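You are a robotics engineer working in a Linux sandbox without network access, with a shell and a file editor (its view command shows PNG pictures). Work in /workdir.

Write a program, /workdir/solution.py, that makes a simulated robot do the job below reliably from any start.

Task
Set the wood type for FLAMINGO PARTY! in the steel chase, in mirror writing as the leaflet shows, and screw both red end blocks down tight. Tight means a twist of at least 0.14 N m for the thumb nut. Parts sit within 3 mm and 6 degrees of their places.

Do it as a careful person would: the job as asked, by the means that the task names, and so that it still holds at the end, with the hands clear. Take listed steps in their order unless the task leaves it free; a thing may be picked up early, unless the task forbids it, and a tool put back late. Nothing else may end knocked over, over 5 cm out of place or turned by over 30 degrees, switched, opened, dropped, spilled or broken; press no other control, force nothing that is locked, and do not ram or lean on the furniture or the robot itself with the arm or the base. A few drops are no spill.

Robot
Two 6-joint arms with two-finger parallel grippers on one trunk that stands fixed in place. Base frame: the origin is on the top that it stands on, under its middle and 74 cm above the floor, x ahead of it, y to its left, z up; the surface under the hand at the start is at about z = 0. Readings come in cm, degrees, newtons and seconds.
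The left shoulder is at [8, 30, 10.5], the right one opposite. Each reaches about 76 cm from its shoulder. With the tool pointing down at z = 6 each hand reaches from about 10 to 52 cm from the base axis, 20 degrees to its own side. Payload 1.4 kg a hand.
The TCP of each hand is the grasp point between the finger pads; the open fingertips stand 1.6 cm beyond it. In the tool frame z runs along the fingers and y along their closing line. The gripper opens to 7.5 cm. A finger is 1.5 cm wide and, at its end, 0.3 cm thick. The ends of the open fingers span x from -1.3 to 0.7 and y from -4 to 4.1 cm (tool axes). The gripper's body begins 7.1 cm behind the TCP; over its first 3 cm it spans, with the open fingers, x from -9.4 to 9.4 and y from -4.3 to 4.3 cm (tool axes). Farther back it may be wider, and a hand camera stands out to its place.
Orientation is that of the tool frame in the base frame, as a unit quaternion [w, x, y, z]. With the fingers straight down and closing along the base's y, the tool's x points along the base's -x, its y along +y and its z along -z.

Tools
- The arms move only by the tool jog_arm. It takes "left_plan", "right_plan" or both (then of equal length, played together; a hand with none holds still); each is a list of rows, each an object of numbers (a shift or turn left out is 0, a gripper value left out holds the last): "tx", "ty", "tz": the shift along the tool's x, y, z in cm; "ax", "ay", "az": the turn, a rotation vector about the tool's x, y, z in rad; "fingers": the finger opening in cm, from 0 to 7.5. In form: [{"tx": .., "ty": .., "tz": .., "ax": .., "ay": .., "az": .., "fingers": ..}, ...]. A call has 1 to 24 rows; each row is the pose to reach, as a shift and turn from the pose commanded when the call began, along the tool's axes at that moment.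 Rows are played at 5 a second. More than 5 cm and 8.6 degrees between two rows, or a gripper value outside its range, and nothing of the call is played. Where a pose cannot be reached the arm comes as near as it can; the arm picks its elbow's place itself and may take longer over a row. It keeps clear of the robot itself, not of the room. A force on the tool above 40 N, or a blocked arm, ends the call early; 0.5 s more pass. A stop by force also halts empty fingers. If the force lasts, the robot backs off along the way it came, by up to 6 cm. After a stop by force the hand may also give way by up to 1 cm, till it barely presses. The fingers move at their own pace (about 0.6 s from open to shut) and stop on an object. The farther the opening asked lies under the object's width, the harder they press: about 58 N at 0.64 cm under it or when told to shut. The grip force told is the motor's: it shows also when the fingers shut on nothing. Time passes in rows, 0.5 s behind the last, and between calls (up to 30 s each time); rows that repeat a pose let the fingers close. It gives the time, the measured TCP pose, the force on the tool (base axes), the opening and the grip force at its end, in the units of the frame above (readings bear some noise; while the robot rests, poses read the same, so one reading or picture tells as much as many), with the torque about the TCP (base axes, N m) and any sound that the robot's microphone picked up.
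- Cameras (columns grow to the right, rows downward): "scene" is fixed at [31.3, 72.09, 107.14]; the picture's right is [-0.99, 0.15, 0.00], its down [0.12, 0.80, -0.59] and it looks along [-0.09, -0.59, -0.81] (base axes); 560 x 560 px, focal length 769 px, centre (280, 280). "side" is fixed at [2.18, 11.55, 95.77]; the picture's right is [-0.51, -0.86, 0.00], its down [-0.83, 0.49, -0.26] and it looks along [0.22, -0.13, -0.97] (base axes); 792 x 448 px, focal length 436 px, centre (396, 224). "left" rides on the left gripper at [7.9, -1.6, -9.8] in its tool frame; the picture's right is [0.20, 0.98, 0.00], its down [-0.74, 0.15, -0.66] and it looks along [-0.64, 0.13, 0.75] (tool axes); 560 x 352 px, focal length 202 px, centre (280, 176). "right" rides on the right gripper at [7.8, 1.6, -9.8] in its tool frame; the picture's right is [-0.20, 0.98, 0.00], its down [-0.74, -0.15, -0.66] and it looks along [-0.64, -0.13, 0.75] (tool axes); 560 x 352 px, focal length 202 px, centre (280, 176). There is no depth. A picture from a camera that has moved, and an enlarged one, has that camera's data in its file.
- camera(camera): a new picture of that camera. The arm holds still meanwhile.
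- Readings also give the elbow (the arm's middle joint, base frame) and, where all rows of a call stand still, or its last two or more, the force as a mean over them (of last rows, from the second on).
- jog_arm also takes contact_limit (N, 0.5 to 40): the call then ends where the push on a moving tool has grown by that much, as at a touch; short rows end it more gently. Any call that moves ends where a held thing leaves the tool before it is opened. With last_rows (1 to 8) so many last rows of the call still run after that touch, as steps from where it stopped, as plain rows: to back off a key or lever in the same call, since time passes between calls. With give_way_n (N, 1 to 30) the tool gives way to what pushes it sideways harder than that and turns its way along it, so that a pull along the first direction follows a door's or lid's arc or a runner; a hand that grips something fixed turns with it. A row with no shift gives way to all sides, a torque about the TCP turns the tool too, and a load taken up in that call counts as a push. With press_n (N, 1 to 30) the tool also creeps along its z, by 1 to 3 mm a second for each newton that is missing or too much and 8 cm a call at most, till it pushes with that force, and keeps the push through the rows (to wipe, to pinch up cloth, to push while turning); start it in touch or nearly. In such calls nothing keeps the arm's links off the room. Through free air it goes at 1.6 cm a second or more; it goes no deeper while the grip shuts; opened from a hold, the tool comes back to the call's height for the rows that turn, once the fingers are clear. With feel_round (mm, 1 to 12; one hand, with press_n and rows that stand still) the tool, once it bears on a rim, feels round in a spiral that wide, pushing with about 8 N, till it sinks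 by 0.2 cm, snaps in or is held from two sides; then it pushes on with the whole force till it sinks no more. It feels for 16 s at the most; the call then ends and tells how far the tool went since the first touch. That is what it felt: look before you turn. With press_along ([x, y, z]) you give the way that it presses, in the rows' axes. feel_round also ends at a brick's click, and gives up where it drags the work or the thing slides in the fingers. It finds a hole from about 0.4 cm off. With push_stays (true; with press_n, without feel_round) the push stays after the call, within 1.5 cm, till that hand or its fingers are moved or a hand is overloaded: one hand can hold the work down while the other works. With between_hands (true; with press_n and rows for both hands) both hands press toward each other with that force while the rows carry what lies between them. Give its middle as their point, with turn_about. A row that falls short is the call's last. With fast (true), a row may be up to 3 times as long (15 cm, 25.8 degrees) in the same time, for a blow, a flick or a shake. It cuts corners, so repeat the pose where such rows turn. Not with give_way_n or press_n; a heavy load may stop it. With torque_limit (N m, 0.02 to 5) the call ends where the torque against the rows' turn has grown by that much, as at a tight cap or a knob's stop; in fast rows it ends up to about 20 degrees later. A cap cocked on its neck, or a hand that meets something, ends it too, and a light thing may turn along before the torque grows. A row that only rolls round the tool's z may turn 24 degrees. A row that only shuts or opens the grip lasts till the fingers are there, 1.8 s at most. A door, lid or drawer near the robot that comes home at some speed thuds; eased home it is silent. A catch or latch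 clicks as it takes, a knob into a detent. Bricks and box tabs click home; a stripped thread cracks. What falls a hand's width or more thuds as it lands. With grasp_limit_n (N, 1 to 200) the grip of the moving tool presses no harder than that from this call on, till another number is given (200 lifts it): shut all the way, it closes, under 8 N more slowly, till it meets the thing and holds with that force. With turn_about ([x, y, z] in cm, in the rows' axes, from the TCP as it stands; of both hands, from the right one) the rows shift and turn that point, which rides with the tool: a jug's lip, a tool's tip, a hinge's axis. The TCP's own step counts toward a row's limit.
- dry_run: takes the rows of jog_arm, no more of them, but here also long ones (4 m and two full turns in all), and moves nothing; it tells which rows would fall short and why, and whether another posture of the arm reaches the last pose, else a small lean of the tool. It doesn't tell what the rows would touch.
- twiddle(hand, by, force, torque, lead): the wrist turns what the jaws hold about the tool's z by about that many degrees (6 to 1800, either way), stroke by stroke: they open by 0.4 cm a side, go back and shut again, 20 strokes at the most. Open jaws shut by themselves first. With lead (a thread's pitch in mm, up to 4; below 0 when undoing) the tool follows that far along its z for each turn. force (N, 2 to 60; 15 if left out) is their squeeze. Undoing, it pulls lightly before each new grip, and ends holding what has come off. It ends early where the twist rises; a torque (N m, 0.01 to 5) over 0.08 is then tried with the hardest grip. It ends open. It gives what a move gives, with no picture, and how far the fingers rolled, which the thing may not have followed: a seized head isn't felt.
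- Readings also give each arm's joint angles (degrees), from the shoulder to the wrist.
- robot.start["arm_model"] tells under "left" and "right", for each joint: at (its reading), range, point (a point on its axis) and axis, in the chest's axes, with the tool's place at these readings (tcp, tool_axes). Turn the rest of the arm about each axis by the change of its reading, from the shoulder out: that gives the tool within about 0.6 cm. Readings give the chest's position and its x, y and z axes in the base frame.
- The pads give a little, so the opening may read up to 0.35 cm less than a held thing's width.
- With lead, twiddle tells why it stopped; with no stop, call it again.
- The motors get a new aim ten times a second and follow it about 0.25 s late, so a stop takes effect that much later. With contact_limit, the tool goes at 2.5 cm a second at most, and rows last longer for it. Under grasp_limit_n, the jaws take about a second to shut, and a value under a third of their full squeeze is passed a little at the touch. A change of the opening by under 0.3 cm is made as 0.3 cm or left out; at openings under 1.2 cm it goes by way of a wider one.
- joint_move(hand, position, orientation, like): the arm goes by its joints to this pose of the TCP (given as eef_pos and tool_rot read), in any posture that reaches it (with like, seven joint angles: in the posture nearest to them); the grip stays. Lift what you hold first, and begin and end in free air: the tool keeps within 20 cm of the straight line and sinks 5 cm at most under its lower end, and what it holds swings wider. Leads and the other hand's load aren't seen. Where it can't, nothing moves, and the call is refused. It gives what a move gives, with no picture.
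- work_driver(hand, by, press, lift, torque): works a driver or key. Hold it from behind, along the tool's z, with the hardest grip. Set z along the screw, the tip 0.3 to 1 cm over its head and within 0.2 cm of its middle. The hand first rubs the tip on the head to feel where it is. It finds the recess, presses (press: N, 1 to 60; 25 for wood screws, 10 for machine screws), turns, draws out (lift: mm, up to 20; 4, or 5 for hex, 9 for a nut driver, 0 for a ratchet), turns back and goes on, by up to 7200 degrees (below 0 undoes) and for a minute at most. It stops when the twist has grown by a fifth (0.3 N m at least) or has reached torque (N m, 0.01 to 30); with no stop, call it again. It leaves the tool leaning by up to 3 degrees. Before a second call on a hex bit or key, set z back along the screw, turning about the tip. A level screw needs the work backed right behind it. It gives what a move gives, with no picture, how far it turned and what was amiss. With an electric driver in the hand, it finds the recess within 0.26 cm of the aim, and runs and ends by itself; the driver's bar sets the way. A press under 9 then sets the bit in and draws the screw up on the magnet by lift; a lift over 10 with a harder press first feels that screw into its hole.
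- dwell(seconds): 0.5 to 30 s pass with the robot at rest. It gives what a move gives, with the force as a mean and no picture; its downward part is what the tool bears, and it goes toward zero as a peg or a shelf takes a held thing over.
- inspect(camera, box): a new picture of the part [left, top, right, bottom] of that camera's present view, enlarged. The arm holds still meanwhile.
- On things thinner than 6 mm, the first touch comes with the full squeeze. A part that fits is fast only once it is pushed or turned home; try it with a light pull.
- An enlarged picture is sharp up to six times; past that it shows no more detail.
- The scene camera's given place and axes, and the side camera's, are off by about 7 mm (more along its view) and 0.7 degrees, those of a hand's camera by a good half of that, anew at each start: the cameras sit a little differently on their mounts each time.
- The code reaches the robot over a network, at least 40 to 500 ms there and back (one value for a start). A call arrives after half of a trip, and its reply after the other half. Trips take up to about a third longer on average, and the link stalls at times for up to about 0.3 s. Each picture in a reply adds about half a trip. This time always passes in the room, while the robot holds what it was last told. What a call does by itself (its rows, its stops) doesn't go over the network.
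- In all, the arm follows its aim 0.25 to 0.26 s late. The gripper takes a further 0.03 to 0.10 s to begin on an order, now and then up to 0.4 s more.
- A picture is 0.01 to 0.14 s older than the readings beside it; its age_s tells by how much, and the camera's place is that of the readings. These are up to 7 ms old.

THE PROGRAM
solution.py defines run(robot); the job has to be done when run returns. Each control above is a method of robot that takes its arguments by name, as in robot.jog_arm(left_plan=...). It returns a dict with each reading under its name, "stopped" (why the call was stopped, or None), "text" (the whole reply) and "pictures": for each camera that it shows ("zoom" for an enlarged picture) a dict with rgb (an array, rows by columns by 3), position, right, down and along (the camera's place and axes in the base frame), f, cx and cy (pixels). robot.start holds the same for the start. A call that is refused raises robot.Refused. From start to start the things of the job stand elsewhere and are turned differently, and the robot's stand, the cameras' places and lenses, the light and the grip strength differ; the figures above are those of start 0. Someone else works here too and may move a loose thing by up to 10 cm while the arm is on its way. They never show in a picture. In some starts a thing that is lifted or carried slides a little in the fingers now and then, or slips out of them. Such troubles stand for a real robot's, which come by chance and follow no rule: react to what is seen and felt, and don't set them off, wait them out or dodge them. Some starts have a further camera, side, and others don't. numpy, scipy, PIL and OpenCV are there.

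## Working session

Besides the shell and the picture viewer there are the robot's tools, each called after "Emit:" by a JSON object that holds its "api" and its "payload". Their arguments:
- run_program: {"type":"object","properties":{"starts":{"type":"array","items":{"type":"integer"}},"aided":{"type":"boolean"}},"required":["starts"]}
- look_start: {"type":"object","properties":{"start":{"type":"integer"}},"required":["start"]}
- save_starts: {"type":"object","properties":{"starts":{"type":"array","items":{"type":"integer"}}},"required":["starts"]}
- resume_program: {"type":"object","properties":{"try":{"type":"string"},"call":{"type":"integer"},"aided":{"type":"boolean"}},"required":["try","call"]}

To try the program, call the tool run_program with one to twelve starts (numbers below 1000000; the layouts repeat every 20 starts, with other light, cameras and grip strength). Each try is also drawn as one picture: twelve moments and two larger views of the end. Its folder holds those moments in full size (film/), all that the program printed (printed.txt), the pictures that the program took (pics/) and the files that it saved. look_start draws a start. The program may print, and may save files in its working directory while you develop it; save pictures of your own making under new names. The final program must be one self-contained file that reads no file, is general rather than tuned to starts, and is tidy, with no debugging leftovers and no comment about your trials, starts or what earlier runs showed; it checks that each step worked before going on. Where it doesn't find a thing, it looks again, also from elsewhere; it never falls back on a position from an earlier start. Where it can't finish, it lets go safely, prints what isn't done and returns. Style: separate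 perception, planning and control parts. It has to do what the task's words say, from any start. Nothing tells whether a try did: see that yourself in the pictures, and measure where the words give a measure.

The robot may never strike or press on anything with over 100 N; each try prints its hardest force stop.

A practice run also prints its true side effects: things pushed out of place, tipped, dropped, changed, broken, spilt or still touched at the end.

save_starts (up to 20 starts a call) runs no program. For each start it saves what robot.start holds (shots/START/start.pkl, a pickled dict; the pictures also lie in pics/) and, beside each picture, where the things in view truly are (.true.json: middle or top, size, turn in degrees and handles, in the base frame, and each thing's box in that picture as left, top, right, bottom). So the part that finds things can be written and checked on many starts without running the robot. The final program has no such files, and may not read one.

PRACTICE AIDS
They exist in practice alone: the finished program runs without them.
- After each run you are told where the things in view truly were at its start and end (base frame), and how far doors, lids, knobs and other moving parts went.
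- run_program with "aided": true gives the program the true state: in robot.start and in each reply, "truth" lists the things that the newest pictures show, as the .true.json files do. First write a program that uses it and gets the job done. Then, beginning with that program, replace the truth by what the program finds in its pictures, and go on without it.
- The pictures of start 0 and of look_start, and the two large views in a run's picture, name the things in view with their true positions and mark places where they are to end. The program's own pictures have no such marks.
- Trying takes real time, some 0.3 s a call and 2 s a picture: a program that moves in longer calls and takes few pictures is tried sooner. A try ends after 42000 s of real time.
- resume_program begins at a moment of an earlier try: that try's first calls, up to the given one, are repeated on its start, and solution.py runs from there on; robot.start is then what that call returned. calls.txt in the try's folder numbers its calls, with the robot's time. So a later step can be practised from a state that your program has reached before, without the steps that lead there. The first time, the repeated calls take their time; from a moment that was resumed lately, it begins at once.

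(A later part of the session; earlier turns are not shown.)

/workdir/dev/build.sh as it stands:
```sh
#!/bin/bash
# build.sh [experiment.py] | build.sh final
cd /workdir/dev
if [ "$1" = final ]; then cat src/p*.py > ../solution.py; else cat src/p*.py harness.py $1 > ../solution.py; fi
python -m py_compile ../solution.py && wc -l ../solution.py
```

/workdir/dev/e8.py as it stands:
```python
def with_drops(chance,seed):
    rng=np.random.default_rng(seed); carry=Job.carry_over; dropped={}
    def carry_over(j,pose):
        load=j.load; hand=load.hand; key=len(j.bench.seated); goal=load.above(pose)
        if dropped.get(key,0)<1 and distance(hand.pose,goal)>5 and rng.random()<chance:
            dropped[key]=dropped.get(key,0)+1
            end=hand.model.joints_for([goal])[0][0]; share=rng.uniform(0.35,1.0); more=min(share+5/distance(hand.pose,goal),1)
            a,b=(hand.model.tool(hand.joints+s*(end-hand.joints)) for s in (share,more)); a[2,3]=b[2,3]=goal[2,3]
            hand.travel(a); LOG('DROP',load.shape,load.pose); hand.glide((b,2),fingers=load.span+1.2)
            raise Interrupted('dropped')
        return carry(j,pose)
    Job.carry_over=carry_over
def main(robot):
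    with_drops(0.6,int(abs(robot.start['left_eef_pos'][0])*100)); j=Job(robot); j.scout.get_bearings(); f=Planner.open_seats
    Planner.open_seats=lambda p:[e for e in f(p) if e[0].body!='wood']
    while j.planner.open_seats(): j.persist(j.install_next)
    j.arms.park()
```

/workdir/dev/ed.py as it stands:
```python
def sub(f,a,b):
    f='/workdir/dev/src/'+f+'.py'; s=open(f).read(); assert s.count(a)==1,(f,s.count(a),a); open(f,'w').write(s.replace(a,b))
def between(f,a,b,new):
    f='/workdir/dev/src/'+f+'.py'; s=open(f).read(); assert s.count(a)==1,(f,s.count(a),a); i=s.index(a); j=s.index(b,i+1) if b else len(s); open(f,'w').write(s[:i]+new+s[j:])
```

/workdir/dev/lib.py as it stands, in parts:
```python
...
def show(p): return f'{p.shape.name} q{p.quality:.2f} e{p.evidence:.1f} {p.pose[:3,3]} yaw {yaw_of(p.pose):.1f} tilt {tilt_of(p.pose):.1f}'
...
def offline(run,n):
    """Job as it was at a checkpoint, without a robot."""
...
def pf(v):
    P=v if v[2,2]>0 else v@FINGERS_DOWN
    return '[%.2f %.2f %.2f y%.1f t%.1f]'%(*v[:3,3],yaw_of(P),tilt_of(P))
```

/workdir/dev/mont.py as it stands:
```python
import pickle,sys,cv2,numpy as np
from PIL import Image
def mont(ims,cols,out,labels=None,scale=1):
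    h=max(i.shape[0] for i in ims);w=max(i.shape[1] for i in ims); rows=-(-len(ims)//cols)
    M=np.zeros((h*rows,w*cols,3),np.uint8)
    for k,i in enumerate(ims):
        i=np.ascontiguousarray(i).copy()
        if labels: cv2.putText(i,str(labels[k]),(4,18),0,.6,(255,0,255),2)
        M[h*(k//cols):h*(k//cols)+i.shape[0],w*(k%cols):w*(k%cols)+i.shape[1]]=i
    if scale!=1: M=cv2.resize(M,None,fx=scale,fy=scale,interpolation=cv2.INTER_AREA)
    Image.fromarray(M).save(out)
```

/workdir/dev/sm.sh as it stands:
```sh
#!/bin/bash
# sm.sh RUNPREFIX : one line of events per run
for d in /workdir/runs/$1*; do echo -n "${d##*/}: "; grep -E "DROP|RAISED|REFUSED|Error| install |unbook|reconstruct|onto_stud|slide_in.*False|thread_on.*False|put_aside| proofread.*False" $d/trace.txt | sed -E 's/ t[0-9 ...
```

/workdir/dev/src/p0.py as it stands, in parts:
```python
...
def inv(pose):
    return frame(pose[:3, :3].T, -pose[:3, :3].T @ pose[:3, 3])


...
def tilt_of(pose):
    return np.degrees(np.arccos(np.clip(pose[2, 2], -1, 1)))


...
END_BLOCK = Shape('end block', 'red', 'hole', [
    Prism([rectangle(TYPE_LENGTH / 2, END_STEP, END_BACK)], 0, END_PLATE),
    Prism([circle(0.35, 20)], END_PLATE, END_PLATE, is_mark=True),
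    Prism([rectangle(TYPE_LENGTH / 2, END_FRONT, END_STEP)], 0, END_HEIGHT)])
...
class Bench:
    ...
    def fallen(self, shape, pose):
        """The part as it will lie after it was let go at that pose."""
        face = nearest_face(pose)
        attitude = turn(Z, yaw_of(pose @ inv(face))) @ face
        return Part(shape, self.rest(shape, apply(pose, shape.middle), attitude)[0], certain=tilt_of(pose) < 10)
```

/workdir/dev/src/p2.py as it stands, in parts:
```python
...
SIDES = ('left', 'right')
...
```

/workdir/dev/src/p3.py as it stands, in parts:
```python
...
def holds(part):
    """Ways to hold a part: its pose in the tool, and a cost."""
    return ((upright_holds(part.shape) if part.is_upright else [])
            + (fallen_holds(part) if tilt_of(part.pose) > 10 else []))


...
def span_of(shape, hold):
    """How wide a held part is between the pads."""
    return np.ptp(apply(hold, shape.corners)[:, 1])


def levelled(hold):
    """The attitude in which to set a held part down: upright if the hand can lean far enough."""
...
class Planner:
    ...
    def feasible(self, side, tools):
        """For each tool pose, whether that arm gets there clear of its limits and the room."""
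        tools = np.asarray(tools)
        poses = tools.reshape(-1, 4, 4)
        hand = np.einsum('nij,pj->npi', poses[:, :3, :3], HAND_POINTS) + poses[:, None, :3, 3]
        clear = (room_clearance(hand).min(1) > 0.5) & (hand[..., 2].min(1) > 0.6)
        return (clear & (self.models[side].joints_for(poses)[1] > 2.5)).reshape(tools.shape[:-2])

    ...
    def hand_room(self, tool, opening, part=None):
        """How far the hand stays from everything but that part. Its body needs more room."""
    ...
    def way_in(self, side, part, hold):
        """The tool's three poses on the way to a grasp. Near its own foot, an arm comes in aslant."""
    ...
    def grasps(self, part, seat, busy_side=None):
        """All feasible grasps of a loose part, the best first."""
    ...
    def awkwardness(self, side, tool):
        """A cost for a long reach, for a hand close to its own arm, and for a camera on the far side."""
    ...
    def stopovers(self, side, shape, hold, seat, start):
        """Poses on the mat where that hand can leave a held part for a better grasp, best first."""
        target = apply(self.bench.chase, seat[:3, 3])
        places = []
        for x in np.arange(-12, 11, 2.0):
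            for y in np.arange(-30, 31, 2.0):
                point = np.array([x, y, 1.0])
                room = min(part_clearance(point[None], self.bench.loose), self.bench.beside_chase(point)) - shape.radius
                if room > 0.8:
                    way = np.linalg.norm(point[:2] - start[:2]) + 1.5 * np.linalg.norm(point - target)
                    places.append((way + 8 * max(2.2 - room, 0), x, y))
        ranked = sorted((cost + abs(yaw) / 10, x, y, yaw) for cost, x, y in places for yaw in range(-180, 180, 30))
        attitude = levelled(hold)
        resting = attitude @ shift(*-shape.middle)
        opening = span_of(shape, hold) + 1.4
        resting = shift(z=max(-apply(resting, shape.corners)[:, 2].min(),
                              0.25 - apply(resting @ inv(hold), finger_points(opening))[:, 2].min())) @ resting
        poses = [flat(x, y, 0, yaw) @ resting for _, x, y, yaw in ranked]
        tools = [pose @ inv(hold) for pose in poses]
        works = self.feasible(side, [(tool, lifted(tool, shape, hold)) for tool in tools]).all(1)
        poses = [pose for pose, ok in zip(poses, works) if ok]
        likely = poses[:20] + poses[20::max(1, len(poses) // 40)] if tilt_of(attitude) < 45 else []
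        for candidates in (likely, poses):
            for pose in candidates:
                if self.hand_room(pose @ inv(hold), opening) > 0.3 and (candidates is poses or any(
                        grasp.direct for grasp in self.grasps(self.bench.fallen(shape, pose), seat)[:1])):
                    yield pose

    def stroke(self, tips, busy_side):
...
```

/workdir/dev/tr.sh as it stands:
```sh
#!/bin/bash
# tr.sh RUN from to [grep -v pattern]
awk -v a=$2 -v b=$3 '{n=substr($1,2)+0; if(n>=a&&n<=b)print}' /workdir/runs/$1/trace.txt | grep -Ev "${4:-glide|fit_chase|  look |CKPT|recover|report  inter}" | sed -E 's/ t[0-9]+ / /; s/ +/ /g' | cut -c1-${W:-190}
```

```bash
cd /workdir/dev; grep -n CKPT ../runs/026_start9/trace.txt | head -12; W=170 ./tr.sh 026_start9 100 170 'glide|look ' | head -60
cat > t54.py <<'E'
from lib import *
import sys
j,seat=offline('026_start9',int(sys.argv[1]))
P=j.planner
for part in j.bench.loose:
    if part.shape is END_BLOCK:
        print(show(part)); print(part.pose)
        opts=holds(part)
        for side in SIDES:
            ways=[P.way_in(side,part,h) for h,_ in opts]
            ok=P.feasible(side,[w[::2] for w in ways]).all(1)
            for (h,c),w,o in zip(opts,ways,ok):
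                if o:
                    span=span_of(END_BLOCK,h)
                    room=max(min(P.hand_room(w[-1],span+2*g,part),g) for g in (.25,.45,.7))
                    print(side,pf(w[-1]),'c%.1f span %.1f room %.2f awk %.1f lev %.0f'%(c,span,room,P.awkwardness(side,w[-1]),tilt_of(levelled(h))))
E
python t54.py 102 | head -80
```

```text
70:#42 t52 CKPT fetch end block
82:#51 t68 CKPT bring_to_seat [2.70 8.31 0.42 y0.0 t0.0]
105:#66 t82 CKPT fetch end block
117:#76 t102 CKPT bring_to_seat [-2.70 8.31 0.42 y0.0 t0.0]
135:#88 t112 CKPT fetch end block
157:#110 t163 CKPT bring_to_seat [-2.70 8.31 0.42 y0.0 t0.0]
172:#120 t174 CKPT fetch end block
193:#143 t225 CKPT bring_to_seat [-2.70 8.31 0.42 y0.0 t0.0]
207:#153 t237 CKPT fetch end block
230:#177 t282 CKPT bring_to_seat [-2.70 8.31 0.42 y0.0 t0.0]
243:#186 t292 CKPT fetch end block
268:#212 t342 CKPT bring_to_seat [-2.70 8.31 0.42 y0.0 t0.0]
#101 fit_chase -> [-5.00 0.18 0.00 y0.0 t0.0]
#102 reconstruct -> <end block? q0.87 [0.73 6.67 1.30 y5.2 t90.0]>
#103 choose_grasp end block [-2.70 8.31 0.42 y0.0 t0.0] -> (G(left c26.5 d0 o5.9 [1.38 5.57 2.60 y5.2 t0.0]) <end block? q0.87 [0.73 6.67 1.30 y5.2 t90.0]>)
#105 fit_chase -> [-5.01 0.18 0.00 y-0.0 t0.0]
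#106 identify -> <end block? q0.91 [0.75 6.68 1.28 y5.2 t89.5]>
#109 grip left 0 w 4.40 [1.34 5.58 2.57 y5.4 t0.3]
#110 fetch end block [-2.70 8.31 0.42 y0.0 t0.0] -> None
#110 CKPT bring_to_seat [-2.70 8.31 0.42 y0.0 t0.0]
#110 bring_to_seat RAISED Interrupted("the end block doesn't go into its place as it is held")
#111 grip left 0 w 4.40 [1.22 5.56 6.09 y5.2 t0.3]
#112 recover -> None
#115 fit_chase -> [-5.03 0.18 0.00 y0.0 t0.0]
#116 fit_held -> <end block q0.96 [5.08 9.18 4.74 y0.1 t89.7]>
#119 grip left 5.90 w 5.90 [5.39 8.01 2.55 y-0.1 t0.4]
#120 put_aside [-2.70 8.31 0.42 y0.0 t0.0] -> None
#120 find end block [4.91 9.2 1.2 ] -> None
#120 proofread -> True
#120 CKPT fetch end block
#123 fit_chase -> [-5.01 0.18 0.00 y0.1 t0.0]
#128 fit_chase -> [-5.02 0.18 0.00 y-0.0 t0.0]
#134 fit_chase -> [-5.00 0.18 0.00 y0.0 t0.0]
#135 reconstruct -> <end block? q0.83 [4.83 9.27 1.29 y0.2 t89.7]>
#136 choose_grasp end block [-2.70 8.31 0.42 y0.0 t0.0] -> (G(left c26.5 d0 o5.9 [5.38 8.13 2.60 y0.2 t0.0]) <end block? q0.83 [4.83 9.27 1.29 y0.2 t89.7]>)
#138 fit_chase -> [-5.03 0.18 0.00 y0.0 t0.0]
#139 identify -> <end block? q0.95 [4.84 9.28 1.28 y0.2 t89.6]>
#142 grip left 0 w 4.40 [5.43 8.05 2.52 y0.1 t0.3]
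#143 fetch end block [-2.70 8.31 0.42 y0.0 t0.0] -> None
#143 CKPT bring_to_seat [-2.70 8.31 0.42 y0.0 t0.0]
#143 bring_to_seat RAISED Interrupted("the end block doesn't go into its place as it is held")
#144 grip left 0 w 4.40 [5.44 8.08 6.08 y-0.1 t0.1]
#145 recover -> None
#148 fit_chase -> [-5.03 0.18 0.00 y0.0 t0.0]
#149 fit_held -> <end block q0.96 [4.85 11.12 4.55 y-0.1 t89.9]>
#152 grip left 5.90 w 5.90 [5.82 9.96 2.58 y-0.3 t0.8]
#153 put_aside [-2.70 8.31 0.42 y0.0 t0.0] -> None
#153 find end block [ 5.17 11.14 1.37] -> None
#153 CKPT fetch end block
#156 fit_chase -> [-5.01 0.19 0.00 y0.0 t0.0]
#161 fit_chase -> [-5.02 0.18 0.00 y-0.0 t0.0]
#166 fit_chase -> [-4.99 0.21 0.00 y-0.1 t0.0]
#167 reconstruct -> <end block? q0.89 [5.17 11.15 1.29 y-0.1 t89.9]>
#168 choose_grasp end block [-2.70 8.31 0.42 y0.0 t0.0] -> (G(left c26.5 d0 o5.9 [5.72 10.00 2.59 y-0.1 t0.0]) <end block? q0.89 [5.17 11.15 1.29 y-0.1 t89.9]>)
#170 fit_chase -> [-5.03 0.17 0.00 y0.0 t0.0]
end block q0.87 e11.1 [0.85 6.74 1.18] yaw 14.0 tilt 89.1
[[ 0.   -0.17  0.99  0.85]
 [ 0.08  0.98  0.17  6.74]
 [-1.    0.08  0.02  1.18]
 [ 0.    0.    0.    1.  ]]
left [1.60 5.61 2.40 y9.7 t4.3] c19.9 span 4.5 room 0.70 awk 1.2 lev 90
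left [1.60 5.59 2.65 y9.7 t4.3] c20.6 span 4.5 room 0.70 awk 1.2 lev 90
left [1.61 5.57 2.90 y9.7 t4.3] c21.4 span 4.5 room 0.70 awk 1.2 lev 90
left [1.19 5.54 2.34 y9.2 t15.6] c20.2 span 4.5 room 0.70 awk 1.2 lev 90
left [1.19 5.53 2.59 y9.2 t15.6] c21.0 span 4.5 room 0.70 awk 1.2 lev 90
left [1.20 5.51 2.84 y9.2 t15.6] c21.7 span 4.5 room 0.70 awk 1.2 lev 90
left [1.20 5.49 3.14 y9.2 t15.6] c22.6 span 4.5 room 0.70 awk 1.2 lev 90
left [0.81 5.49 2.18 y8.6 t30.3] c20.6 span 4.5 room 0.70 awk 1.2 lev 90
left [0.81 5.47 2.43 y8.6 t30.3] c21.4 span 4.5 room 0.70 awk 1.2 lev 90
left [0.82 5.45 2.68 y8.6 t30.3] c22.1 span 4.5 room 0.70 awk 1.2 lev 90
left [0.82 5.43 2.98 y8.6 t30.3] c23.0 span 4.5 room 0.70 awk 1.2 lev 90
left [0.48 5.45 1.93 y8.0 t45.2] c21.0 span 4.5 room -0.09 awk 1.2 lev 90
left [0.48 5.44 2.18 y8.0 t45.2] c21.7 span 4.5 room 0.70 awk 1.2 lev 90
left [0.49 5.42 2.43 y8.0 t45.2] c22.5 span 4.5 room 0.70 awk 1.2 lev 90
left [0.49 5.39 2.73 y8.0 t45.2] c23.4 span 4.5 room 0.70 awk 1.2 lev 90
left [0.58 5.46 2.02 y-171.8 t40.2] c20.9 span 4.5 room -1.04 awk 1.7 lev 90
left [0.58 5.45 2.27 y-171.8 t40.2] c21.6 span 4.5 room -0.77 awk 1.7 lev 90
left [0.59 5.43 2.52 y-171.8 t40.2] c22.4 span 4.5 room -0.52 awk 1.7 lev 90
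left [0.59 5.41 2.82 y-171.8 t40.2] c23.3 span 4.5 room -0.23 awk 1.7 lev 90
left [0.93 5.51 2.25 y-171.2 t25.3] c20.5 span 4.5 room -0.43 awk 1.7 lev 90
left [0.94 5.49 2.50 y-171.2 t25.3] c21.2 span 4.5 room -0.18 awk 1.7 lev 90
left [0.94 5.47 2.75 y-171.2 t25.3] c22.0 span 4.5 room 0.05 awk 1.7 lev 90
left [0.94 5.45 3.05 y-171.2 t25.3] c22.9 span 4.5 room 0.23 awk 1.7 lev 90
left [1.27 5.56 2.36 y-170.7 t12.7] c20.2 span 4.5 room -0.03 awk 1.7 lev 90
left [1.28 5.54 2.61 y-170.7 t12.7] c20.9 span 4.5 room 0.42 awk 1.7 lev 90
left [1.28 5.52 2.86 y-170.7 t12.7] c21.7 span 4.5 room 0.62 awk 1.7 lev 90
left [1.28 5.50 3.16 y-170.7 t12.7] c22.6 span 4.5 room 0.70 awk 1.7 lev 90
left [2.23 4.20 2.29 y-80.3 t0.9] c19.9 span 1.9 room 0.70 awk 1.2 lev 90
left [2.22 4.20 2.54 y-80.3 t0.9] c20.6 span 1.9 room 0.70 awk 1.2 lev 90
left [2.22 4.20 2.79 y-80.3 t0.9] c21.4 span 1.9 room 0.70 awk 1.2 lev 90
left [2.21 4.20 3.09 y-80.3 t0.9] c22.2 span 1.9 room 0.70 awk 1.2 lev 90
left [2.16 4.61 2.23 y-80.5 t15.0] c20.2 span 1.9 room 0.45 awk 1.2 lev 90
left [2.15 4.61 2.48 y-80.5 t15.0] c21.0 span 1.9 room 0.68 awk 1.2 lev 90
left [2.15 4.61 2.73 y-80.5 t15.0] c21.7 span 1.9 room 0.70 awk 1.2 lev 90
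left [2.15 4.60 3.03 y-80.5 t15.0] c22.6 span 1.9 room 0.70 awk 1.2 lev 90
left [2.10 4.99 2.07 y-80.6 t30.0] c20.6 span 1.9 room 0.45 awk 1.2 lev 90
left [2.09 4.99 2.32 y-80.6 t30.0] c21.4 span 1.9 room 0.45 awk 1.2 lev 90
left [2.09 4.99 2.57 y-80.6 t30.0] c22.1 span 1.9 room 0.51 awk 1.2 lev 90
left [2.08 4.99 2.87 y-80.6 t30.0] c23.0 span 1.9 room 0.64 awk 1.2 lev 90
left [2.04 5.31 1.82 y-80.7 t45.0] c21.0 span 1.9 room -0.45 awk 1.2 lev 90
left [2.04 5.31 2.07 y-80.7 t45.0] c21.7 span 1.9 room -0.39 awk 1.2 lev 90
left [2.04 5.31 2.32 y-80.7 t45.0] c22.5 span 1.9 room -0.14 awk 1.2 lev 90
left [2.03 5.31 2.62 y-80.7 t45.0] c23.4 span 1.9 room 0.16 awk 1.2 lev 90
right [1.60 5.61 2.40 y9.7 t4.3] c19.9 span 4.5 room 0.70 awk 1.4 lev 90
right [1.60 5.59 2.65 y9.7 t4.3] c20.6 span 4.5 room 0.70 awk 1.4 lev 90
right [1.61 5.57 2.90 y9.7 t4.3] c21.4 span 4.5 room 0.70 awk 1.4 lev 90
right [1.61 5.55 3.20 y9.7 t4.3] c22.2 span 4.5 room 0.70 awk 1.4 lev 90
right [1.19 5.54 2.34 y9.2 t15.6] c20.2 span 4.5 room 0.70 awk 1.3 lev 90
right [1.19 5.53 2.59 y9.2 t15.6] c21.0 span 4.5 room 0.70 awk 1.3 lev 90
right [1.20 5.51 2.84 y9.2 t15.6] c21.7 span 4.5 room 0.70 awk 1.3 lev 90
right [1.20 5.49 3.14 y9.2 t15.6] c22.6 span 4.5 room 0.70 awk 1.2 lev 90
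right [0.81 5.49 2.18 y8.6 t30.3] c20.6 span 4.5 room 0.70 awk 1.2 lev 90
right [0.81 5.47 2.43 y8.6 t30.3] c21.4 span 4.5 room 0.70 awk 1.2 lev 90
right [0.82 5.45 2.68 y8.6 t30.3] c22.1 span 4.5 room 0.70 awk 1.2 lev 90
right [0.82 5.43 2.98 y8.6 t30.3] c23.0 span 4.5 room 0.70 awk 1.2 lev 90
right [0.48 5.45 1.93 y8.0 t45.2] c21.0 span 4.5 room -0.09 awk 1.2 lev 90
right [0.48 5.44 2.18 y8.0 t45.2] c21.7 span 4.5 room 0.70 awk 1.2 lev 90
right [0.49 5.42 2.43 y8.0 t45.2] c22.5 span 4.5 room 0.70 awk 1.2 lev 90
right [0.49 5.39 2.73 y8.0 t45.2] c23.4 span 4.5 room 0.70 awk 1.2 lev 90
right [2.41 3.19 1.91 y-80.0 t40.0] c20.9 span 1.9 room -0.54 awk 1.7 lev 90
right [2.40 3.18 2.16 y-80.0 t40.0] c21.6 span 1.9 room -0.29 awk 1.7 lev 90
right [2.40 3.18 2.41 y-80.0 t40.0] c22.4 span 1.9 room -0.04 awk 1.7 lev 90
right [2.39 3.18 2.71 y-80.0 t40.0] c23.2 span 1.9 room 0.70 awk 1.7 lev 90
right [2.34 3.53 2.14 y-80.1 t25.0] c20.5 span 1.9 room 0.70 awk 1.7 lev 90
right [2.34 3.53 2.39 y-80.1 t25.0] c21.2 span 1.9 room 0.70 awk 1.7 lev 90
right [2.34 3.53 2.64 y-80.1 t25.0] c22.0 span 1.9 room 0.70 awk 1.7 lev 90
right [2.33 3.53 2.94 y-80.1 t25.0] c22.9 span 1.9 room 0.70 awk 1.7 lev 90
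right [2.28 3.87 2.25 y-80.2 t12.0] c20.2 span 1.9 room 0.70 awk 1.7 lev 90
right [2.28 3.87 2.50 y-80.2 t12.0] c20.9 span 1.9 room 0.70 awk 1.7 lev 90
right [2.28 3.87 2.75 y-80.2 t12.0] c21.7 span 1.9 room 0.70 awk 1.7 lev 90
right [2.27 3.87 3.05 y-80.2 t12.0] c22.6 span 1.9 room 0.70 awk 1.7 lev 90
right [2.23 4.20 2.29 y99.7 t0.9] c19.9 span 1.9 room 0.45 awk 1.3 lev 90
right [2.22 4.20 2.54 y99.7 t0.9] c20.6 span 1.9 room 0.50 awk 1.3 lev 90
right [2.22 4.20 2.79 y99.7 t0.9] c21.4 span 1.9 room 0.61 awk 1.3 lev 90
right [2.21 4.20 3.09 y99.7 t0.9] c22.2 span 1.9 room 0.70 awk 1.3 lev 90
```

```bash
cd /workdir/dev; cp -r src src_bak6; python - <<'E'
from ed import *
sub('p3','''        likely = poses[:20] + poses[20::max(1, len(poses) // 40)] if tilt_of(attitude) < 45 else []
        for candidates in (likely, poses):
            for pose in candidates:
                if self.hand_room(pose @ inv(hold), opening) > 0.3 and (candidates is poses or any(
                        grasp.direct for grasp in self.grasps(self.bench.fallen(shape, pose), seat)[:1])):
                    yield pose
''','''
        def is_free(pose):
            return self.hand_room(pose @ inv(hold), opening) > 0.3

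        def helps(pose):
            """Whether the best grasp from there seats the part, or at least turns it further upright."""
            return any(grasp.direct or tilt_of(levelled(grasp.hold)) < tilt_of(attitude) - 45
                       for grasp in self.grasps(self.bench.fallen(shape, pose), seat)[:1])

        yield from filter(helps, filter(is_free, poses[:20] + poses[20::max(1, len(poses) // 40)]))
        yield from filter(is_free, poses)
''')
E
cat > t55.py <<'E'
from lib import *
import sys
j,seat=offline('026_start9',110)
P=j.planner; l=j.load
t=time.time()
for pose in islice(P.stopovers(l.hand.side,l.shape,l.hold,seat,l.pose[:3,3]),3):
    g=P.grasps(j.bench.fallen(l.shape,pose),seat)[0]
    print(pf(pose),pose[:3,2],'->',g.side,pf(g.tool),g.cost,tilt_of(levelled(g.hold)),time.time()-t)
    hold=g.hold
for pose in islice(P.stopovers(g.side,l.shape,hold,seat,l.pose[:3,3]),3):
    g=P.grasps(j.bench.fallen(l.shape,pose),seat)[0]
    print(pf(pose),pose[:3,2],'->',g.side,pf(g.tool),g.cost,g.direct,time.time()-t)
E
python t55.py
```

```text
[4.53 7.75 1.30 y60.0 t90.0] [ 0.5   0.87 -0.  ] -> left [6.37 8.63 2.13 y-120.0 t45.0] 9.771364218007529 4.999999999999699 8.840207576751709
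[6.52 11.40 1.30 y-60.0 t90.0] [ 0.5  -0.87 -0.  ] -> right [6.37 9.37 2.13 y120.0 t45.0] 13.072750250205493 4.999999999999992 10.50556468963623
[4.53 9.75 1.30 y60.0 t90.0] [ 0.5   0.87 -0.  ] -> left [6.37 10.63 2.13 y-120.0 t45.0] 9.677815937469386 4.999999999999699 12.444226264953613
[7.04 -2.50 0.11 y-120.0 t5.0] [-0.04 -0.08  1.  ] -> right [4.65 -1.22 2.68 y-30.0 t10.0] 2.792173618833689 True 13.50855541229248
[7.04 -6.50 0.11 y-120.0 t5.0] [-0.04 -0.08  1.  ] -> right [4.65 -5.22 2.68 y-30.0 t10.0] 2.709604721615305 True 13.913247108459473
[5.04 -6.50 0.11 y-120.0 t5.0] [-0.04 -0.08  1.  ] -> right [2.65 -5.22 2.68 y-30.0 t10.0] 2.675740604598518 True 14.246384859085083
```

```bash
cd /workdir/dev; ./build.sh e8.py
```

```text
2634 ../solution.py
```

Emit:
{"api": "run_program", "payload": {"starts": [9]}}

```text
start 9: the program ran to its end; ended at 2059 s after 1112 calls; force stops 0; side effects: none; picture: runs/027_start9/film.png
truly, at the start (base frame, cm): type chase middle [31.2, -4.3, 1.7], turned -90.0 degrees; letter block middle [26.7, -26.6, 1.8], turned -90.0 degrees; letter block middle [33.7, -21.0, 1.8], turned -90.0 degrees; letter block middle [40.7, 17.6, 1.8], turned -90.0 degrees; letter block middle [33.7, -26.6, 1.8], turned -90.0 degrees; letter block middle [40.7, 12.0, 1.8], turned -90.0 degrees; letter block middle [33.7, -32.2, 1.8], turned -90.0 degrees; letter block middle [40.7, -26.6, 1.8], turned -90.0 degrees; letter block middle [33.7, 17.6, 1.8], turned -90.0 degrees; flamingo block middle [33.7, 23.2, 1.8], turned -90.0 degrees; letter block middle [26.7, 12.0, 1.8], turned -90.0 degrees; letter block middle [16.7, -33.9, 1.2], turned -78.0 degrees; letter block middle [33.7, 12.0, 1.8], turned -90.0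 degrees; letter block middle [26.7, -21.0, 1.8], turned -90.0 degrees; letter block middle [26.7, 23.2, 1.8], turned -90.0 degrees; exclamation block middle [40.7, -21.0, 1.8], turned -90.0 degrees
truly, at the end (base frame, cm): type chase middle [31.3, -4.3, 1.7], turned -90.0 degrees; letter block middle [26.7, -26.6, 1.8], turned -90.0 degrees; letter block middle [33.7, -21.0, 1.8], turned -90.0 degrees; letter block middle [40.7, 17.6, 1.8], turned -90.0 degrees; letter block middle [33.7, -26.6, 1.8], turned -90.0 degrees; letter block middle [40.7, 12.0, 1.8], turned -90.0 degrees; letter block middle [33.7, -32.2, 1.8], turned -90.0 degrees; letter block middle [40.7, -26.6, 1.8], turned -90.0 degrees; letter block middle [33.7, 17.6, 1.8], turned -90.0 degrees; flamingo block middle [33.7, 23.2, 1.8], turned -90.0 degrees; letter block middle [26.7, 12.0, 1.8], turned -90.0 degrees; letter block middle [16.7, -33.9, 1.2], turned -78.0 degrees; letter block middle [33.7, 12.0, 1.8], turned -90.0 degrees; letter block middle [26.7, -21.0, 1.8], turned -90.0 degrees; letter block middle [26.7, 23.2, 1.8], turned -90.0 degrees; exclamation block middle [40.7, -21.0, 1.8], turned -90.0 degrees
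<run_path>.GiveUp: the thumb nut needs another grasp
calls 1112 t 2058.0 cpu 347
```

```bash
cd /workdir/dev; W=130 ./sm.sh 027 | cut -c1-2500
```

```text
027_start9:  [en] #84 DROP end block -0.44,6.50 #85 dropped #106 R:end block? q0.87 t89 #115 end block regrasp aside #140 R:end block? q0.88 t90 #149 end block regrasp aside #174 right arm was stopped: stopped in row 5 right hand: held thing left tool; commanded pose is now measured one [en] #218 DROP thumb nut 0.80,6.70 #219 dropped #240 R:thumb nut? q0.98 t90 #250 thumb nut regrasp aside #273 R:thumb nut? q0.98 t90 #282 fingers didnt get round thumb nut #300 R:thumb nut? q0.98 t89 #304 thumb nut needs another grasp #322 R:thumb nut? q0.99 t89 #334 fingers didnt get round thumb nut #352 R:thumb nut? q0.99 t89 #362 fingers didnt get round thumb nut #380 R:thumb nut? q0.99 t89 #389 fingers didnt get round thumb nut #407 R:thumb nut? q0.99 t89 [th] #606 R:thumb nut? q0.98 t89 #615 thumb nut regrasp aside #639 R:thumb nut? q0.91 t89 #646 thumb nut needs another grasp #661 R:thumb nut? q0.97 t89 #666 thumb nut needs another grasp #683 R:thumb nut? q0.96 t89 #689 thumb nut needs another grasp #704 R:thumb nut? q0.97 t89 #709 thumb nut needs another grasp #726 R:thumb nut? q0.97 t89 #732 thumb nut needs another grasp #747 R:thumb nut? q0.96 t89 #752 thumb nut needs another grasp #768 R:thumb nut? q0.97 t89 #774 thumb nut needs another grasp #789 R:thumb nut? q0.97 t90 #794 thumb nut needs another grasp #810 R:thumb nut? q0.97 t90 #816 thumb nut needs another grasp #831 R:thumb nut? q0.96 t89 #836 thumb nut needs another grasp #853 R:thumb nut? q0.97 t89 #859 thumb nut needs another grasp #873 R:thumb nut? q0.96 t89 #878 thumb nut needs another grasp #894 R:thumb nut? q0.96 t89 #900 thumb nut needs another grasp #915 R:thumb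 nut? q0.95 t89 #920 thumb nut needs another grasp #937 R:thumb nut? q0.96 t89 #943 thumb nut needs another grasp #959 R:thumb nut? q0.96 t89 #964 thumb nut needs another grasp #980 R:thumb nut? q0.96 t89 #986 thumb nut needs another grasp #1001 R:thumb nut? q0.96 t89 #1006 thumb nut needs another grasp #1022 R:thumb nut? q0.96 t89 #1028 thumb nut needs another grasp #1043 R:thumb nut? q0.96 t89 #1048 thumb nut needs another grasp #1064 R:thumb nut? q0.96 t89 #1070 thumb nut needs another grasp #1085 R:thumb nut? q0.96 t89 #1090 thumb nut needs another grasp #1106 R:thumb nut? q0.96 t89 #1112 thumb nut needs another grasp 
```

```bash
cd /workdir/dev; W=170 ./tr.sh 027_start9 160 180 'look |fit_chase' | head -30; echo; W=190 ./tr.sh 027_start9 218 420 'look |fit_chase' | head -130
```

```text
#160 glide left [6.43 -1.62 6.24 y60.8 t40.0] err [ 0.07 0.07 -0.23] [ 0.1 -0.1 -0. ] F [ 2.5 -0.6 0.4] w 5.90
#160 put_aside [-2.70 8.31 0.42 y0.0 t0.0] -> None
#160 find end block [ 7.19 -2.6 0.43] -> None
#160 CKPT fetch end block
#161 glide left [6.50 -1.55 6.51 y60.8 t39.9] err [-0.09 0.04 -0.27] [-0.1 0.1 0. ] F [-0.6 0.2 -0.2] w 5.90
#162 glide left [-6.04 39.00 11.10 y11.2 t0.0] err [ 0.13 -0.13 -0.08] [-0.1 0. 0.2] F [0.2 0. 0.7] w 5.90
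#163 choose_grasp end block [-2.70 8.31 0.42 y0.0 t0.0] -> (G(right c2.8 d1 o4.0 [4.65 -1.22 2.68 y-30.0 t10.0]) <end block q1.00 [7.00 -2.58 0.00 y-120.0 t0.0]>)
#164 glide right [4.65 -1.22 6.18 y-30.0 t10.0] err [0.24 0.04 0.25] [ 0.3 -0.3 0.2] F [-0.1 0.7 -0.4] w 4.50
#166 identify -> <end block q0.92 [7.07 -2.51 -0.02 y-118.9 t0.3]>
#167 glide right [4.71 -1.21 4.08 y-28.9 t9.7] err [0.16 0.07 0.31] [ 0.4 -0.3 0. ] F [0.4 0.2 1. ] w 4.00
#168 glide right [4.71 -1.21 4.08 y-28.9 t9.7] err [-0.03 -0.01 -0.05] [ 0. 0.2 -0. ] F [ 0.7 -0.7 0. ] w 4.00
#169 glide right [4.71 -1.21 2.67 y-28.9 t9.7] err [0.03 0.08 0.14] [ 0.3 -0.1 0. ] F [1.3 0.4 1.4] w 4.00
#170 glide right [4.71 -1.21 2.67 y-28.9 t9.7] err [-0.22 -0.07 -0.19] [-0.4 0.1 0.1] F [ 0.4 -0.5 -0.3] w 4.00
#171 glide right [4.71 -1.21 2.67 y-28.9 t9.7] err [-0.15 -0.09 -0.24] [-0.3 0.5 -0.1] F [-0.8 -0.8 -0.4] w 4.00
#172 glide right [4.71 -1.21 2.67 y-28.9 t9.7] err [ 0.05 0.04 -0.03] [ 0.1 -0.1 -0.1] F [-0.7 0.1 -0.7] w 4.00
#173 grip right 0 w 2.50 [4.72 -1.16 2.64 y-28.9 t9.7]
#174 ! jog_arm stopped in row 5 (right hand): the held thing left the tool; the commanded pose is now the measured one {}
#174 glide RAISED Interrupted('the right arm was stopped: stopped in row 5 (right hand): the held thing left the tool; the commanded pose is now the measured one')
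#175 grip right 0 w 0.00 [4.69 -1.18 5.84 y-28.8 t9.4]
#176 grip right 0.90 w 1.00 [4.69 -1.17 5.84 y-28.8 t9.4]
#177 glide right [4.69 -1.17 6.34 y-28.8 t9.4] err [-0.16 -0.07 -0.07] [-0.3 0.3 -0. ] F [-1.2 0.2 -0.9] w 1.00
#177 recover -> None
#179 glide right [3.68 -4.53 11.55 y31.6 t15.0] err [-0.07 0.01 -0.27] [-0.2 0.4 -0.3] F [ 0.5 -0.5 0.8] w 7.50

#218 glide right [0.95 6.64 5.51 y94.5 t0.1] err [-0.13 -0.04 -0.49] [-0.3 0.3 0.2] F [-0.8 -1. -1.4] w 1.80
#218 DROP thumb nut [0.80 6.70 3.01 y94.6 t0.6]
#219 glide right [-2.29 8.36 5.51 y79.9 t0.1] err [0.16 0.13 0.12] [ 0.3 -0.1 -0. ] F [1.1 0.4 0.9] w 3.10
#219 bring_to_seat RAISED Interrupted('dropped')
#220 grip right 0 w 0.00 [-2.16 8.42 5.65 y79.9 t0.2]
#221 grip right 0.90 w 1.00 [-2.17 8.48 5.90 y79.9 t0.4]
#222 glide right [-2.17 8.48 6.40 y79.9 t0.4] err [ 0.11 -0.01 0.14] [ 0.2 -0. 0. ] F [-1.2 -1.7 -0.8] w 1.00
#222 recover -> None
#224 glide right [-4.64 5.52 11.55 y50.4 t15.0] err [ 0.09 -0.02 -0.11] [-0.3 -0. 0.3] F [-0.3 1.1 0.3] w 7.50
#226 recognise -> <thumb nut? q0.92 [0.66 7.08 0.95 y-94.0 t90.0]>
#226 look_at [-2.14 8.54 3.64] -> True
#226 find thumb nut [-2.14 8.54 3.64] -> None
#226 proofread -> True
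#226 CKPT fetch thumb nut
#228 glide right [-1.56 4.24 11.55 y46.0 t15.0] err [-0.21 0.08 0.05] [ 0.1 0. -0.3] F [-1.4 -0.6 -1.3] w 7.50
#231 glide right [-10.47 -39.00 11.10 y-34.3 t0.0] err [ 0.02 -0.16 0.17] [-0.3 0.3 0.1] F [ 0.7 -0.5 0. ] w 7.50
#234 glide left [2.87 8.40 8.55 y-141.6 t15.0] err [0.42 0.05 0.06] [-0.3 -0.1 0.3] F [-1.1 0.2 0.1] w 7.50
#238 glide left [-1.77 9.65 11.55 y-41.6 t15.0] err [ 0.29 -0.27 -0.24] [ 0. 0.4 -0.4] F [ 1.5 -0.9 0.1] w 7.50
#240 reconstruct -> <thumb nut? q0.98 [0.66 7.09 0.96 y87.7 t90.0]>
#241 glide left [-6.04 39.00 11.10 y11.2 t0.0] err [ 0.09 -0.22 -0.24] [0.3 0.1 0.2] F [1.3 0.2 0.1] w 7.50
#242 choose_grasp thumb nut [2.70 8.31 1.32 y0.0 t0.0] -> (G(right c13.7 d0 o3.3 [15.10 -2.60 1.94 y-1.1 t15.0]) <thumb nut q0.80 [15.24 -2.61 -0.22 y-1.2 t33.4]>)
#243 glide right [15.10 -2.59 6.19 y-1.1 t15.0] err [ 0.13 -0.29 0.18] [ 0.1 -0. -0.5] F [-1.3 -0.9 0.2] w 4.50
#245 identify -> <thumb nut q0.97 [15.15 -2.80 -0.10 y-1.1 t32.9]>
#246 glide right [15.01 -2.77 3.40 y-1.0 t15.0] err [-0.09 -0.26 -0.33] [-0.2 0.3 -0.1] F [ 1.5 0.1 -0.8] w 3.30
#247 glide right [15.01 -2.77 3.40 y-1.0 t15.0] err [ 0.02 -0.08 -0.06] [ 0. -0. -0.2] F [-2.4 -1.7 -0.7] w 3.30
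#248 glide right [15.01 -2.78 2.06 y-1.0 t15.0] err [-0.05 -0.01 -0.07] [-0.2 0.1 0. ] F [ 0.7 0.8 -0.4] w 3.30
#249 grip right 0 w 1.88 [15.01 -2.74 1.92 y-0.8 t15.3]
#250 glide right [15.01 -2.77 6.18 y-1.0 t15.0] err [0.1 0.04 0.12] [ 0.3 -0.2 -0.4] F [-0.5 -1.5 -0.6] w 1.88
#250 fetch thumb nut [2.70 8.31 1.32 y0.0 t0.0] -> None
#250 CKPT bring_to_seat [2.70 8.31 1.32 y0.0 t0.0]
#250 bring_to_seat RAISED Interrupted("the thumb nut doesn't go into its place as it is held")
#251 grip right 0 w 1.88 [15.12 -2.73 6.31 y-1.4 t15.2]
#251 recover -> None
#253 glide right [4.76 4.00 5.26 y0.0 t45.0] err [-0.19 0.12 -0.19] [-0.4 0.6 0.1] F [ 0.4 0.7 -0.1] w 1.88
#255 fit_held -> <thumb nut q0.81 [5.88 4.34 3.41 y0.4 t8.1]>
#256 glide right [4.62 4.00 1.54 y-0.0 t49.9] err [-0.14 0.44 1.46] [0.4 0.1 1.3] F [-1.4 -2.2 12.1] w 1.88
#258 grip right 3.30 w 3.27 [4.47 4.47 3.13 y1.2 t50.0]
#259 glide right [4.47 4.47 6.63 y1.2 t50.0] err [ 0.08 0.06 -0.02] [ 0.4 -0.5 -0.1] F [ 0.9 0.5 -0.7] w 3.27
#259 put_aside [2.70 8.31 1.32 y0.0 t0.0] -> None
#259 find thumb nut [5.83 4.52 1.52] -> None
#259 CKPT fetch thumb nut
#261 glide right [-1.56 4.26 11.55 y46.0 t15.0] err [0.04 0.13 0.09] [ 0.4 -0.6 -0.2] F [-0.4 -0.8 -0.4] w 7.50
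#264 glide right [-10.47 -39.00 11.10 y-34.3 t0.0] err [ 0.07 -0.04 0.11] [-0.2 -0.3 0.4] F [ 1. -1. 0.6] w 7.50
#267 glide left [2.86 8.43 8.55 y-141.6 t15.0] err [0.27 0.21 0.2 ] [-0. 0.1 0.3] F [ 0. 0.3 -0.3] w 7.50
#271 glide left [-1.77 9.67 11.55 y-41.6 t15.0] err [ 0.15 -0.07 -0.18] [ 0. 0.1 -0. ] F [ 1.6 -1.2 0.4] w 7.50
#273 reconstruct -> <thumb nut? q0.98 [0.66 7.10 0.96 y87.4 t90.0]>
#274 choose_grasp thumb nut [2.70 8.31 1.32 y0.0 t0.0] -> (G(left c2.9 d1 o3.3 [6.00 4.00 1.95 y-120.0 t0.0]) <thumb nut q1.00 [6.00 4.00 0.00 y0.0 t0.0]>)
#275 glide left [6.00 4.00 5.45 y-120.0 t0.0] err [ 0.29 -0.23 0.54] [-0.4 -0.4 0.1] F [-0.4 1.5 -0.1] w 4.50
#277 identify -> <thumb nut q0.99 [5.69 4.55 -0.00 y-4.0 t0.0]>
#278 glide left [5.69 4.55 3.20 y-124.0 t0.0] err [ 0.41 -0.28 0.02] [-0.2 -0.2 0. ] F [ 1.1 -1.2 0.4] w 3.30
#279 glide left [5.69 4.55 3.20 y-124.0 t0.0] err [ 0.42 -0.28 0. ] [-0.3 -0.4 0. ] F [ 1. -1.8 0.3] w 3.30
#280 glide left [5.69 4.55 3.20 y-124.0 t0.0] err [ 0.27 -0.25 -0.05] [-0.2 -0.3 -0.2] F [ 2.7 -0.7 0. ] w 3.30
#281 glide left [5.69 4.55 3.20 y-124.0 t0.0] err [ 0.26 -0.24 -0.08] [-0.2 -0.3 -0.2] F [ 0.6 -0.5 -0.4] w 3.30
#282 glide left [5.69 4.55 1.95 y-124.0 t0.0] err [ 0.53 -0.56 0.75] [-1. -1.1 -0.1] F [ 0.3 -0.5 1.8] w 3.30
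#282 fetch RAISED Interrupted("the fingers didn't get round the thumb nut")
#283 glide left [6.22 3.99 6.20 y-124.1 t1.5] err [ 0.35 -0.34 0.39] [-0.8 -0.7 -0.1] F [-1.4 2.8 -0.3] w 3.30
#283 recover -> None
#283 find thumb nut [6. 4. 0.5] -> None
#283 CKPT fetch thumb nut
#285 glide left [-1.77 9.67 11.55 y-41.6 t15.0] err [ 0.19 -0.24 -0.03] [-0.6 -0.3 -0.3] F [ 0.3 -0.5 -0.2] w 7.50
#288 glide left [-6.06 39.00 11.10 y11.1 t0.0] err [ 0.13 -0.12 -0.21] [ 0.2 -0.3 0.1] F [ 0.3 0.4 -0.2] w 7.50
#291 glide right [1.56 3.19 11.55 y96.0 t15.0] err [-0.14 -0.01 0.16] [ 0. -0.1 -0.2] F [ 0.1 0. -0.3] w 7.50
#295 glide right [-10.47 -39.00 11.10 y-34.3 t0.0] err [ 0.21 -0.09 0.03] [-0.3 -0.2 0.3] F [ 1.4 -0.2 0.2] w 7.50
#298 glide left [2.86 8.43 8.55 y-141.6 t15.0] err [0.25 0.01 0.21] [0. 0.2 0.5] F [-1.7 0.8 -0.7] w 7.50
#300 reconstruct -> <thumb nut? q0.98 [1.65 7.05 0.96 y86.7 t89.8]>
#301 choose_grasp thumb nut [2.70 8.31 1.32 y0.0 t0.0] -> (G(left c2.5 d1 o3.3 [5.69 4.55 1.95 y-104.0 t0.0]) <thumb nut q0.99 [5.69 4.55 -0.00 y-4.0 t0.0]>)
#302 glide left [5.69 4.55 5.45 y-104.0 t0.0] err [ 0.32 -0.3 0.34] [-0.5 -0.5 -0.1] F [ 0. 1.1 -0.3] w 4.50
#304 identify -> <thumb nut q0.99 [5.68 4.55 -0.00 y0.3 t0.0]>
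#304 fetch RAISED Interrupted('the thumb nut needs another grasp')
#305 glide left [5.90 4.24 6.08 y-104.2 t0.6] err [ 0.76 -0.75 0.13] [-1.5 -1.3 -0. ] F [-0.8 0.8 -0.4] w 4.50
#305 recover -> None
#305 find thumb nut [5.69 4.55 0.5 ] -> None
#305 CKPT fetch thumb nut
#307 glide left [-1.77 9.68 11.55 y-41.6 t15.0] err [ 0.18 -0.32 0.02] [-0.5 -0.5 -0.1] F [ 0.6 -1.5 0.5] w 7.50
#310 glide left [-6.08 39.00 11.10 y11.1 t0.0] err [ 0.22 -0.02 -0.17] [ 0.4 -0.3 0.1] F [-0.2 -0.4 0.6] w 7.50
#313 glide right [1.56 3.19 11.55 y96.0 t15.0] err [-0.02 -0.03 -0.04] [-0. 0.1 0.2] F [-0.3 0.2 0.7] w 7.50
#317 glide right [-10.47 -39.00 11.10 y-34.3 t0.0] err [-0.05 0.01 -0.05] [-0.3 -0.1 0.4] F [-0.3 0.1 1.2] w 7.50
#320 glide left [2.86 8.44 8.55 y-141.6 t15.0] err [ 0.32 -0.17 0.23] [-0.1 -0.4 0.2] F [-0.4 0.7 -0.6] w 7.50
#322 reconstruct -> <thumb nut? q0.99 [0.66 7.11 0.96 y86.7 t89.7]>
#323 choose_grasp thumb nut [2.70 8.31 1.32 y0.0 t0.0] -> (G(left c2.6 d1 o3.3 [5.69 4.55 1.95 y40.3 t0.0]) <thumb nut q0.99 [5.68 4.55 -0.00 y0.3 t0.0]>)
#325 glide left [5.69 4.55 5.45 y40.3 t0.0] err [ 0.42 -0.24 0.26] [-0.3 -0.5 0.1] F [-2.6 1.4 -0.8] w 4.50
#327 identify -> <thumb nut q0.99 [5.68 4.56 -0.00 y-1.6 t0.0]>
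#328 glide left [5.68 4.56 3.20 y38.4 t0.0] err [ 0.3 -0.25 -0.1 ] [-0.2 -0.3 0.2] F [ 1.9 -1.9 0.7] w 3.30
#329 glide left [5.68 4.56 3.20 y38.4 t0.0] err [ 0.4 -0.2 -0.08] [-0.5 -0.4 0.2] F [ 1.4 -0.4 -0.2] w 3.30
#330 glide left [5.68 4.56 3.20 y38.4 t0.0] err [ 0.08 -0.02 0.11] [ 0.1 0.1 -0.2] F [-2.5 0.7 -0.1] w 3.30
#331 glide left [5.68 4.56 1.95 y38.4 t0.0] err [ 0.33 -0.29 0.3 ] [-0.5 -0.7 0. ] F [ 1.3 -0.6 0.2] w 3.30
#332 glide left [5.68 4.56 1.95 y38.4 t0.0] err [ 0.47 -0.22 0.37] [-0.4 -1. -0.1] F [-0.9 1.6 0.2] w 3.30
#333 glide left [5.68 4.56 1.95 y38.4 t0.0] err [ 0.55 -0.31 0.48] [-0.8 -0.9 0.1] F [-0.7 0.1 -1.1] w 3.30
#334 glide left [5.68 4.56 1.95 y38.4 t0.0] err [ 0.37 -0.37 0.33] [-0.5 -0.9 -0.1] F [ 1.7 -0.9 -0.6] w 3.30
#334 fetch RAISED Interrupted("the fingers didn't get round the thumb nut")
#335 glide left [6.05 4.19 6.28 y38.3 t1.0] err [ 0.44 -0.25 0.35] [-0.4 -0.8 0. ] F [-2.4 1. -0.1] w 3.30
#335 recover -> None
#335 find thumb nut [5.69 4.55 0.5 ] -> None
#335 CKPT fetch thumb nut
#337 glide left [-1.77 9.67 11.55 y-41.6 t15.0] err [ 0.31 -0.2 0.01] [-0.5 -0.4 0.1] F [-0.6 -0.8 0.6] w 7.47
#340 glide left [-6.08 39.00 11.10 y11.1 t0.0] err [ 0.12 0.05 -0.07] [ 0.6 -0.4 -0.6] F [ 0.5 0.2 -0.1] w 7.47
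#343 glide right [1.57 3.19 11.55 y96.0 t15.0] err [-0.1 -0.04 0.16] [-0.1 0.1 -0.1] F [-1.7 -2.1 -0.3] w 7.50
#347 glide right [-10.47 -39.00 11.10 y-34.3 t0.0] err [-0.02 0.04 0.02] [-0.2 -0.2 0.1] F [-0.2 0.4 0.8] w 7.50
#350 glide left [2.87 8.43 8.55 y-141.6 t15.0] err [ 0.22 -0.13 0.31] [-0.4 -0.4 0.4] F [-1. 1. -0.3] w 7.47
#352 reconstruct -> <thumb nut? q0.99 [0.66 7.10 0.95 y86.8 t89.8]>
#353 choose_grasp thumb nut [2.70 8.31 1.32 y0.0 t0.0] -> (G(left c2.7 d1 o3.3 [5.68 4.56 1.95 y58.4 t0.0]) <thumb nut q0.99 [5.68 4.56 -0.00 y-1.6 t0.0]>)
#355 glide left [5.68 4.56 5.45 y58.4 t0.0] err [ 0.52 -0.27 0.2 ] [-0.6 -0.6 -0.2] F [-0.7 0.2 -1.1] w 4.47
#357 identify -> <thumb nut q0.99 [5.68 4.55 -0.00 y-1.2 t0.0]>
#358 glide left [5.68 4.55 3.20 y58.8 t0.0] err [ 0.37 -0.15 0.03] [ 0. -0.2 0.2] F [ 2.3 -1.5 0.2] w 3.27
#359 glide left [5.68 4.55 3.20 y58.8 t0.0] err [ 0.38 -0.2 0.03] [-0.2 -0.3 -0.1] F [ 2.2 -1.3 0.8] w 3.27
#360 glide left [5.68 4.55 3.20 y58.8 t0.0] err [ 0.37 -0.23 0.01] [-0.2 -0.3 -0.1] F [ 0.8 -1.5 0.1] w 3.27
#361 glide left [5.68 4.55 3.20 y58.8 t0.0] err [ 0.51 -0.28 0.12] [-0.3 -0.7 0.1] F [ 1.1 -1.5 0.4] w 3.27
#362 glide left [5.68 4.55 1.95 y58.8 t0.0] err [ 0.59 -0.44 0.8 ] [-1.2 -1.4 0.2] F [ 1.4 -1.2 2.6] w 3.27
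#362 fetch RAISED Interrupted("the fingers didn't get round the thumb nut")
#363 glide left [6.27 4.10 6.25 y59.1 t1.9] err [ 0.46 -0.29 0.32] [-0.5 -0.7 -0.1] F [-1.7 0.3 -1.1] w 3.27
#363 recover -> None
#363 find thumb nut [5.68 4.56 0.5 ] -> None
#363 CKPT fetch thumb nut
#365 glide left [-1.77 9.67 11.55 y-41.6 t15.0] err [ 0.42 -0.03 0.02] [-0.3 -0.5 0.4] F [ 0.1 -1. -0.2] w 7.47
#368 glide left [-6.08 39.00 11.10 y11.1 t0.0] err [ 0.19 -0.26 -0.14] [ 0.4 -0.4 -0.6] F [ 0.8 -0.9 0. ] w 7.47
#371 glide right [1.56 3.18 11.55 y96.0 t15.0] err [-0.06 -0.15 -0.04] [-0. 0. -0.3] F [-0.9 -1.3 -0.5] w 7.50
#375 glide right [-10.47 -39.00 11.10 y-34.3 t0.0] err [ 0.12 -0.08 0.07] [-0. -0.1 0.1] F [ 0.2 -1.4 -0.2] w 7.50
#378 glide left [2.86 8.42 8.55 y-141.6 t15.0] err [0.46 0.09 0.27] [-0.1 -0.2 0.3] F [-1.1 0.7 -1. ] w 7.47
#380 reconstruct -> <thumb nut? q0.99 [0.66 7.10 0.95 y86.9 t89.8]>
#381 choose_grasp thumb nut [2.70 8.31 1.32 y0.0 t0.0] -> (G(left c2.8 d1 o3.3 [5.68 4.55 1.95 y-141.2 t0.0]) <thumb nut q0.99 [5.68 4.55 -0.00 y-1.2 t0.0]>)
#382 glide left [5.68 4.55 5.45 y-141.2 t0.0] err [ 0.53 -0.15 0.31] [-0.8 -0.5 -0.1] F [ 0.4 -0.9 -0.2] w 4.47
#384 identify -> <thumb nut q0.99 [5.68 4.55 -0.00 y-0.0 t0.0]>
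#385 glide left [5.68 4.55 3.20 y-140.0 t0.0] err [ 0.27 -0.27 0.18] [-0.5 -0.5 -0.1] F [ 1.2 -0.3 0.3] w 3.27
#386 glide left [5.68 4.55 3.20 y-140.0 t0.0] err [ 0.24 -0.21 0.25] [-0.4 -0.4 0.3] F [ 0.2 -0.9 0.4] w 3.27
#387 glide left [5.68 4.55 3.20 y-140.0 t0.0] err [ 0.25 -0.21 0.25] [-0.4 -0.4 -0.1] F [ 0. 0.7 -1. ] w 3.27
#388 glide left [5.68 4.55 3.20 y-140.0 t0.0] err [ 0.36 -0.34 0.24] [-0.6 -0.7 -0.1] F [-0.3 0.4 -0.4] w 3.27
#389 glide left [5.68 4.55 1.95 y-140.0 t0.0] err [ 0.48 -0.46 0.81] [-1. -1.2 -0.1] F [ 1.5 -0.9 2.3] w 3.27
#389 fetch RAISED Interrupted("the fingers didn't get round the thumb nut")
#390 glide left [6.16 4.09 6.25 y-140.1 t1.6] err [ 0.39 -0.4 0.49] [-0.7 -0.7 0. ] F [-1.2 1.5 -1.4] w 3.27
#390 recover -> None
```

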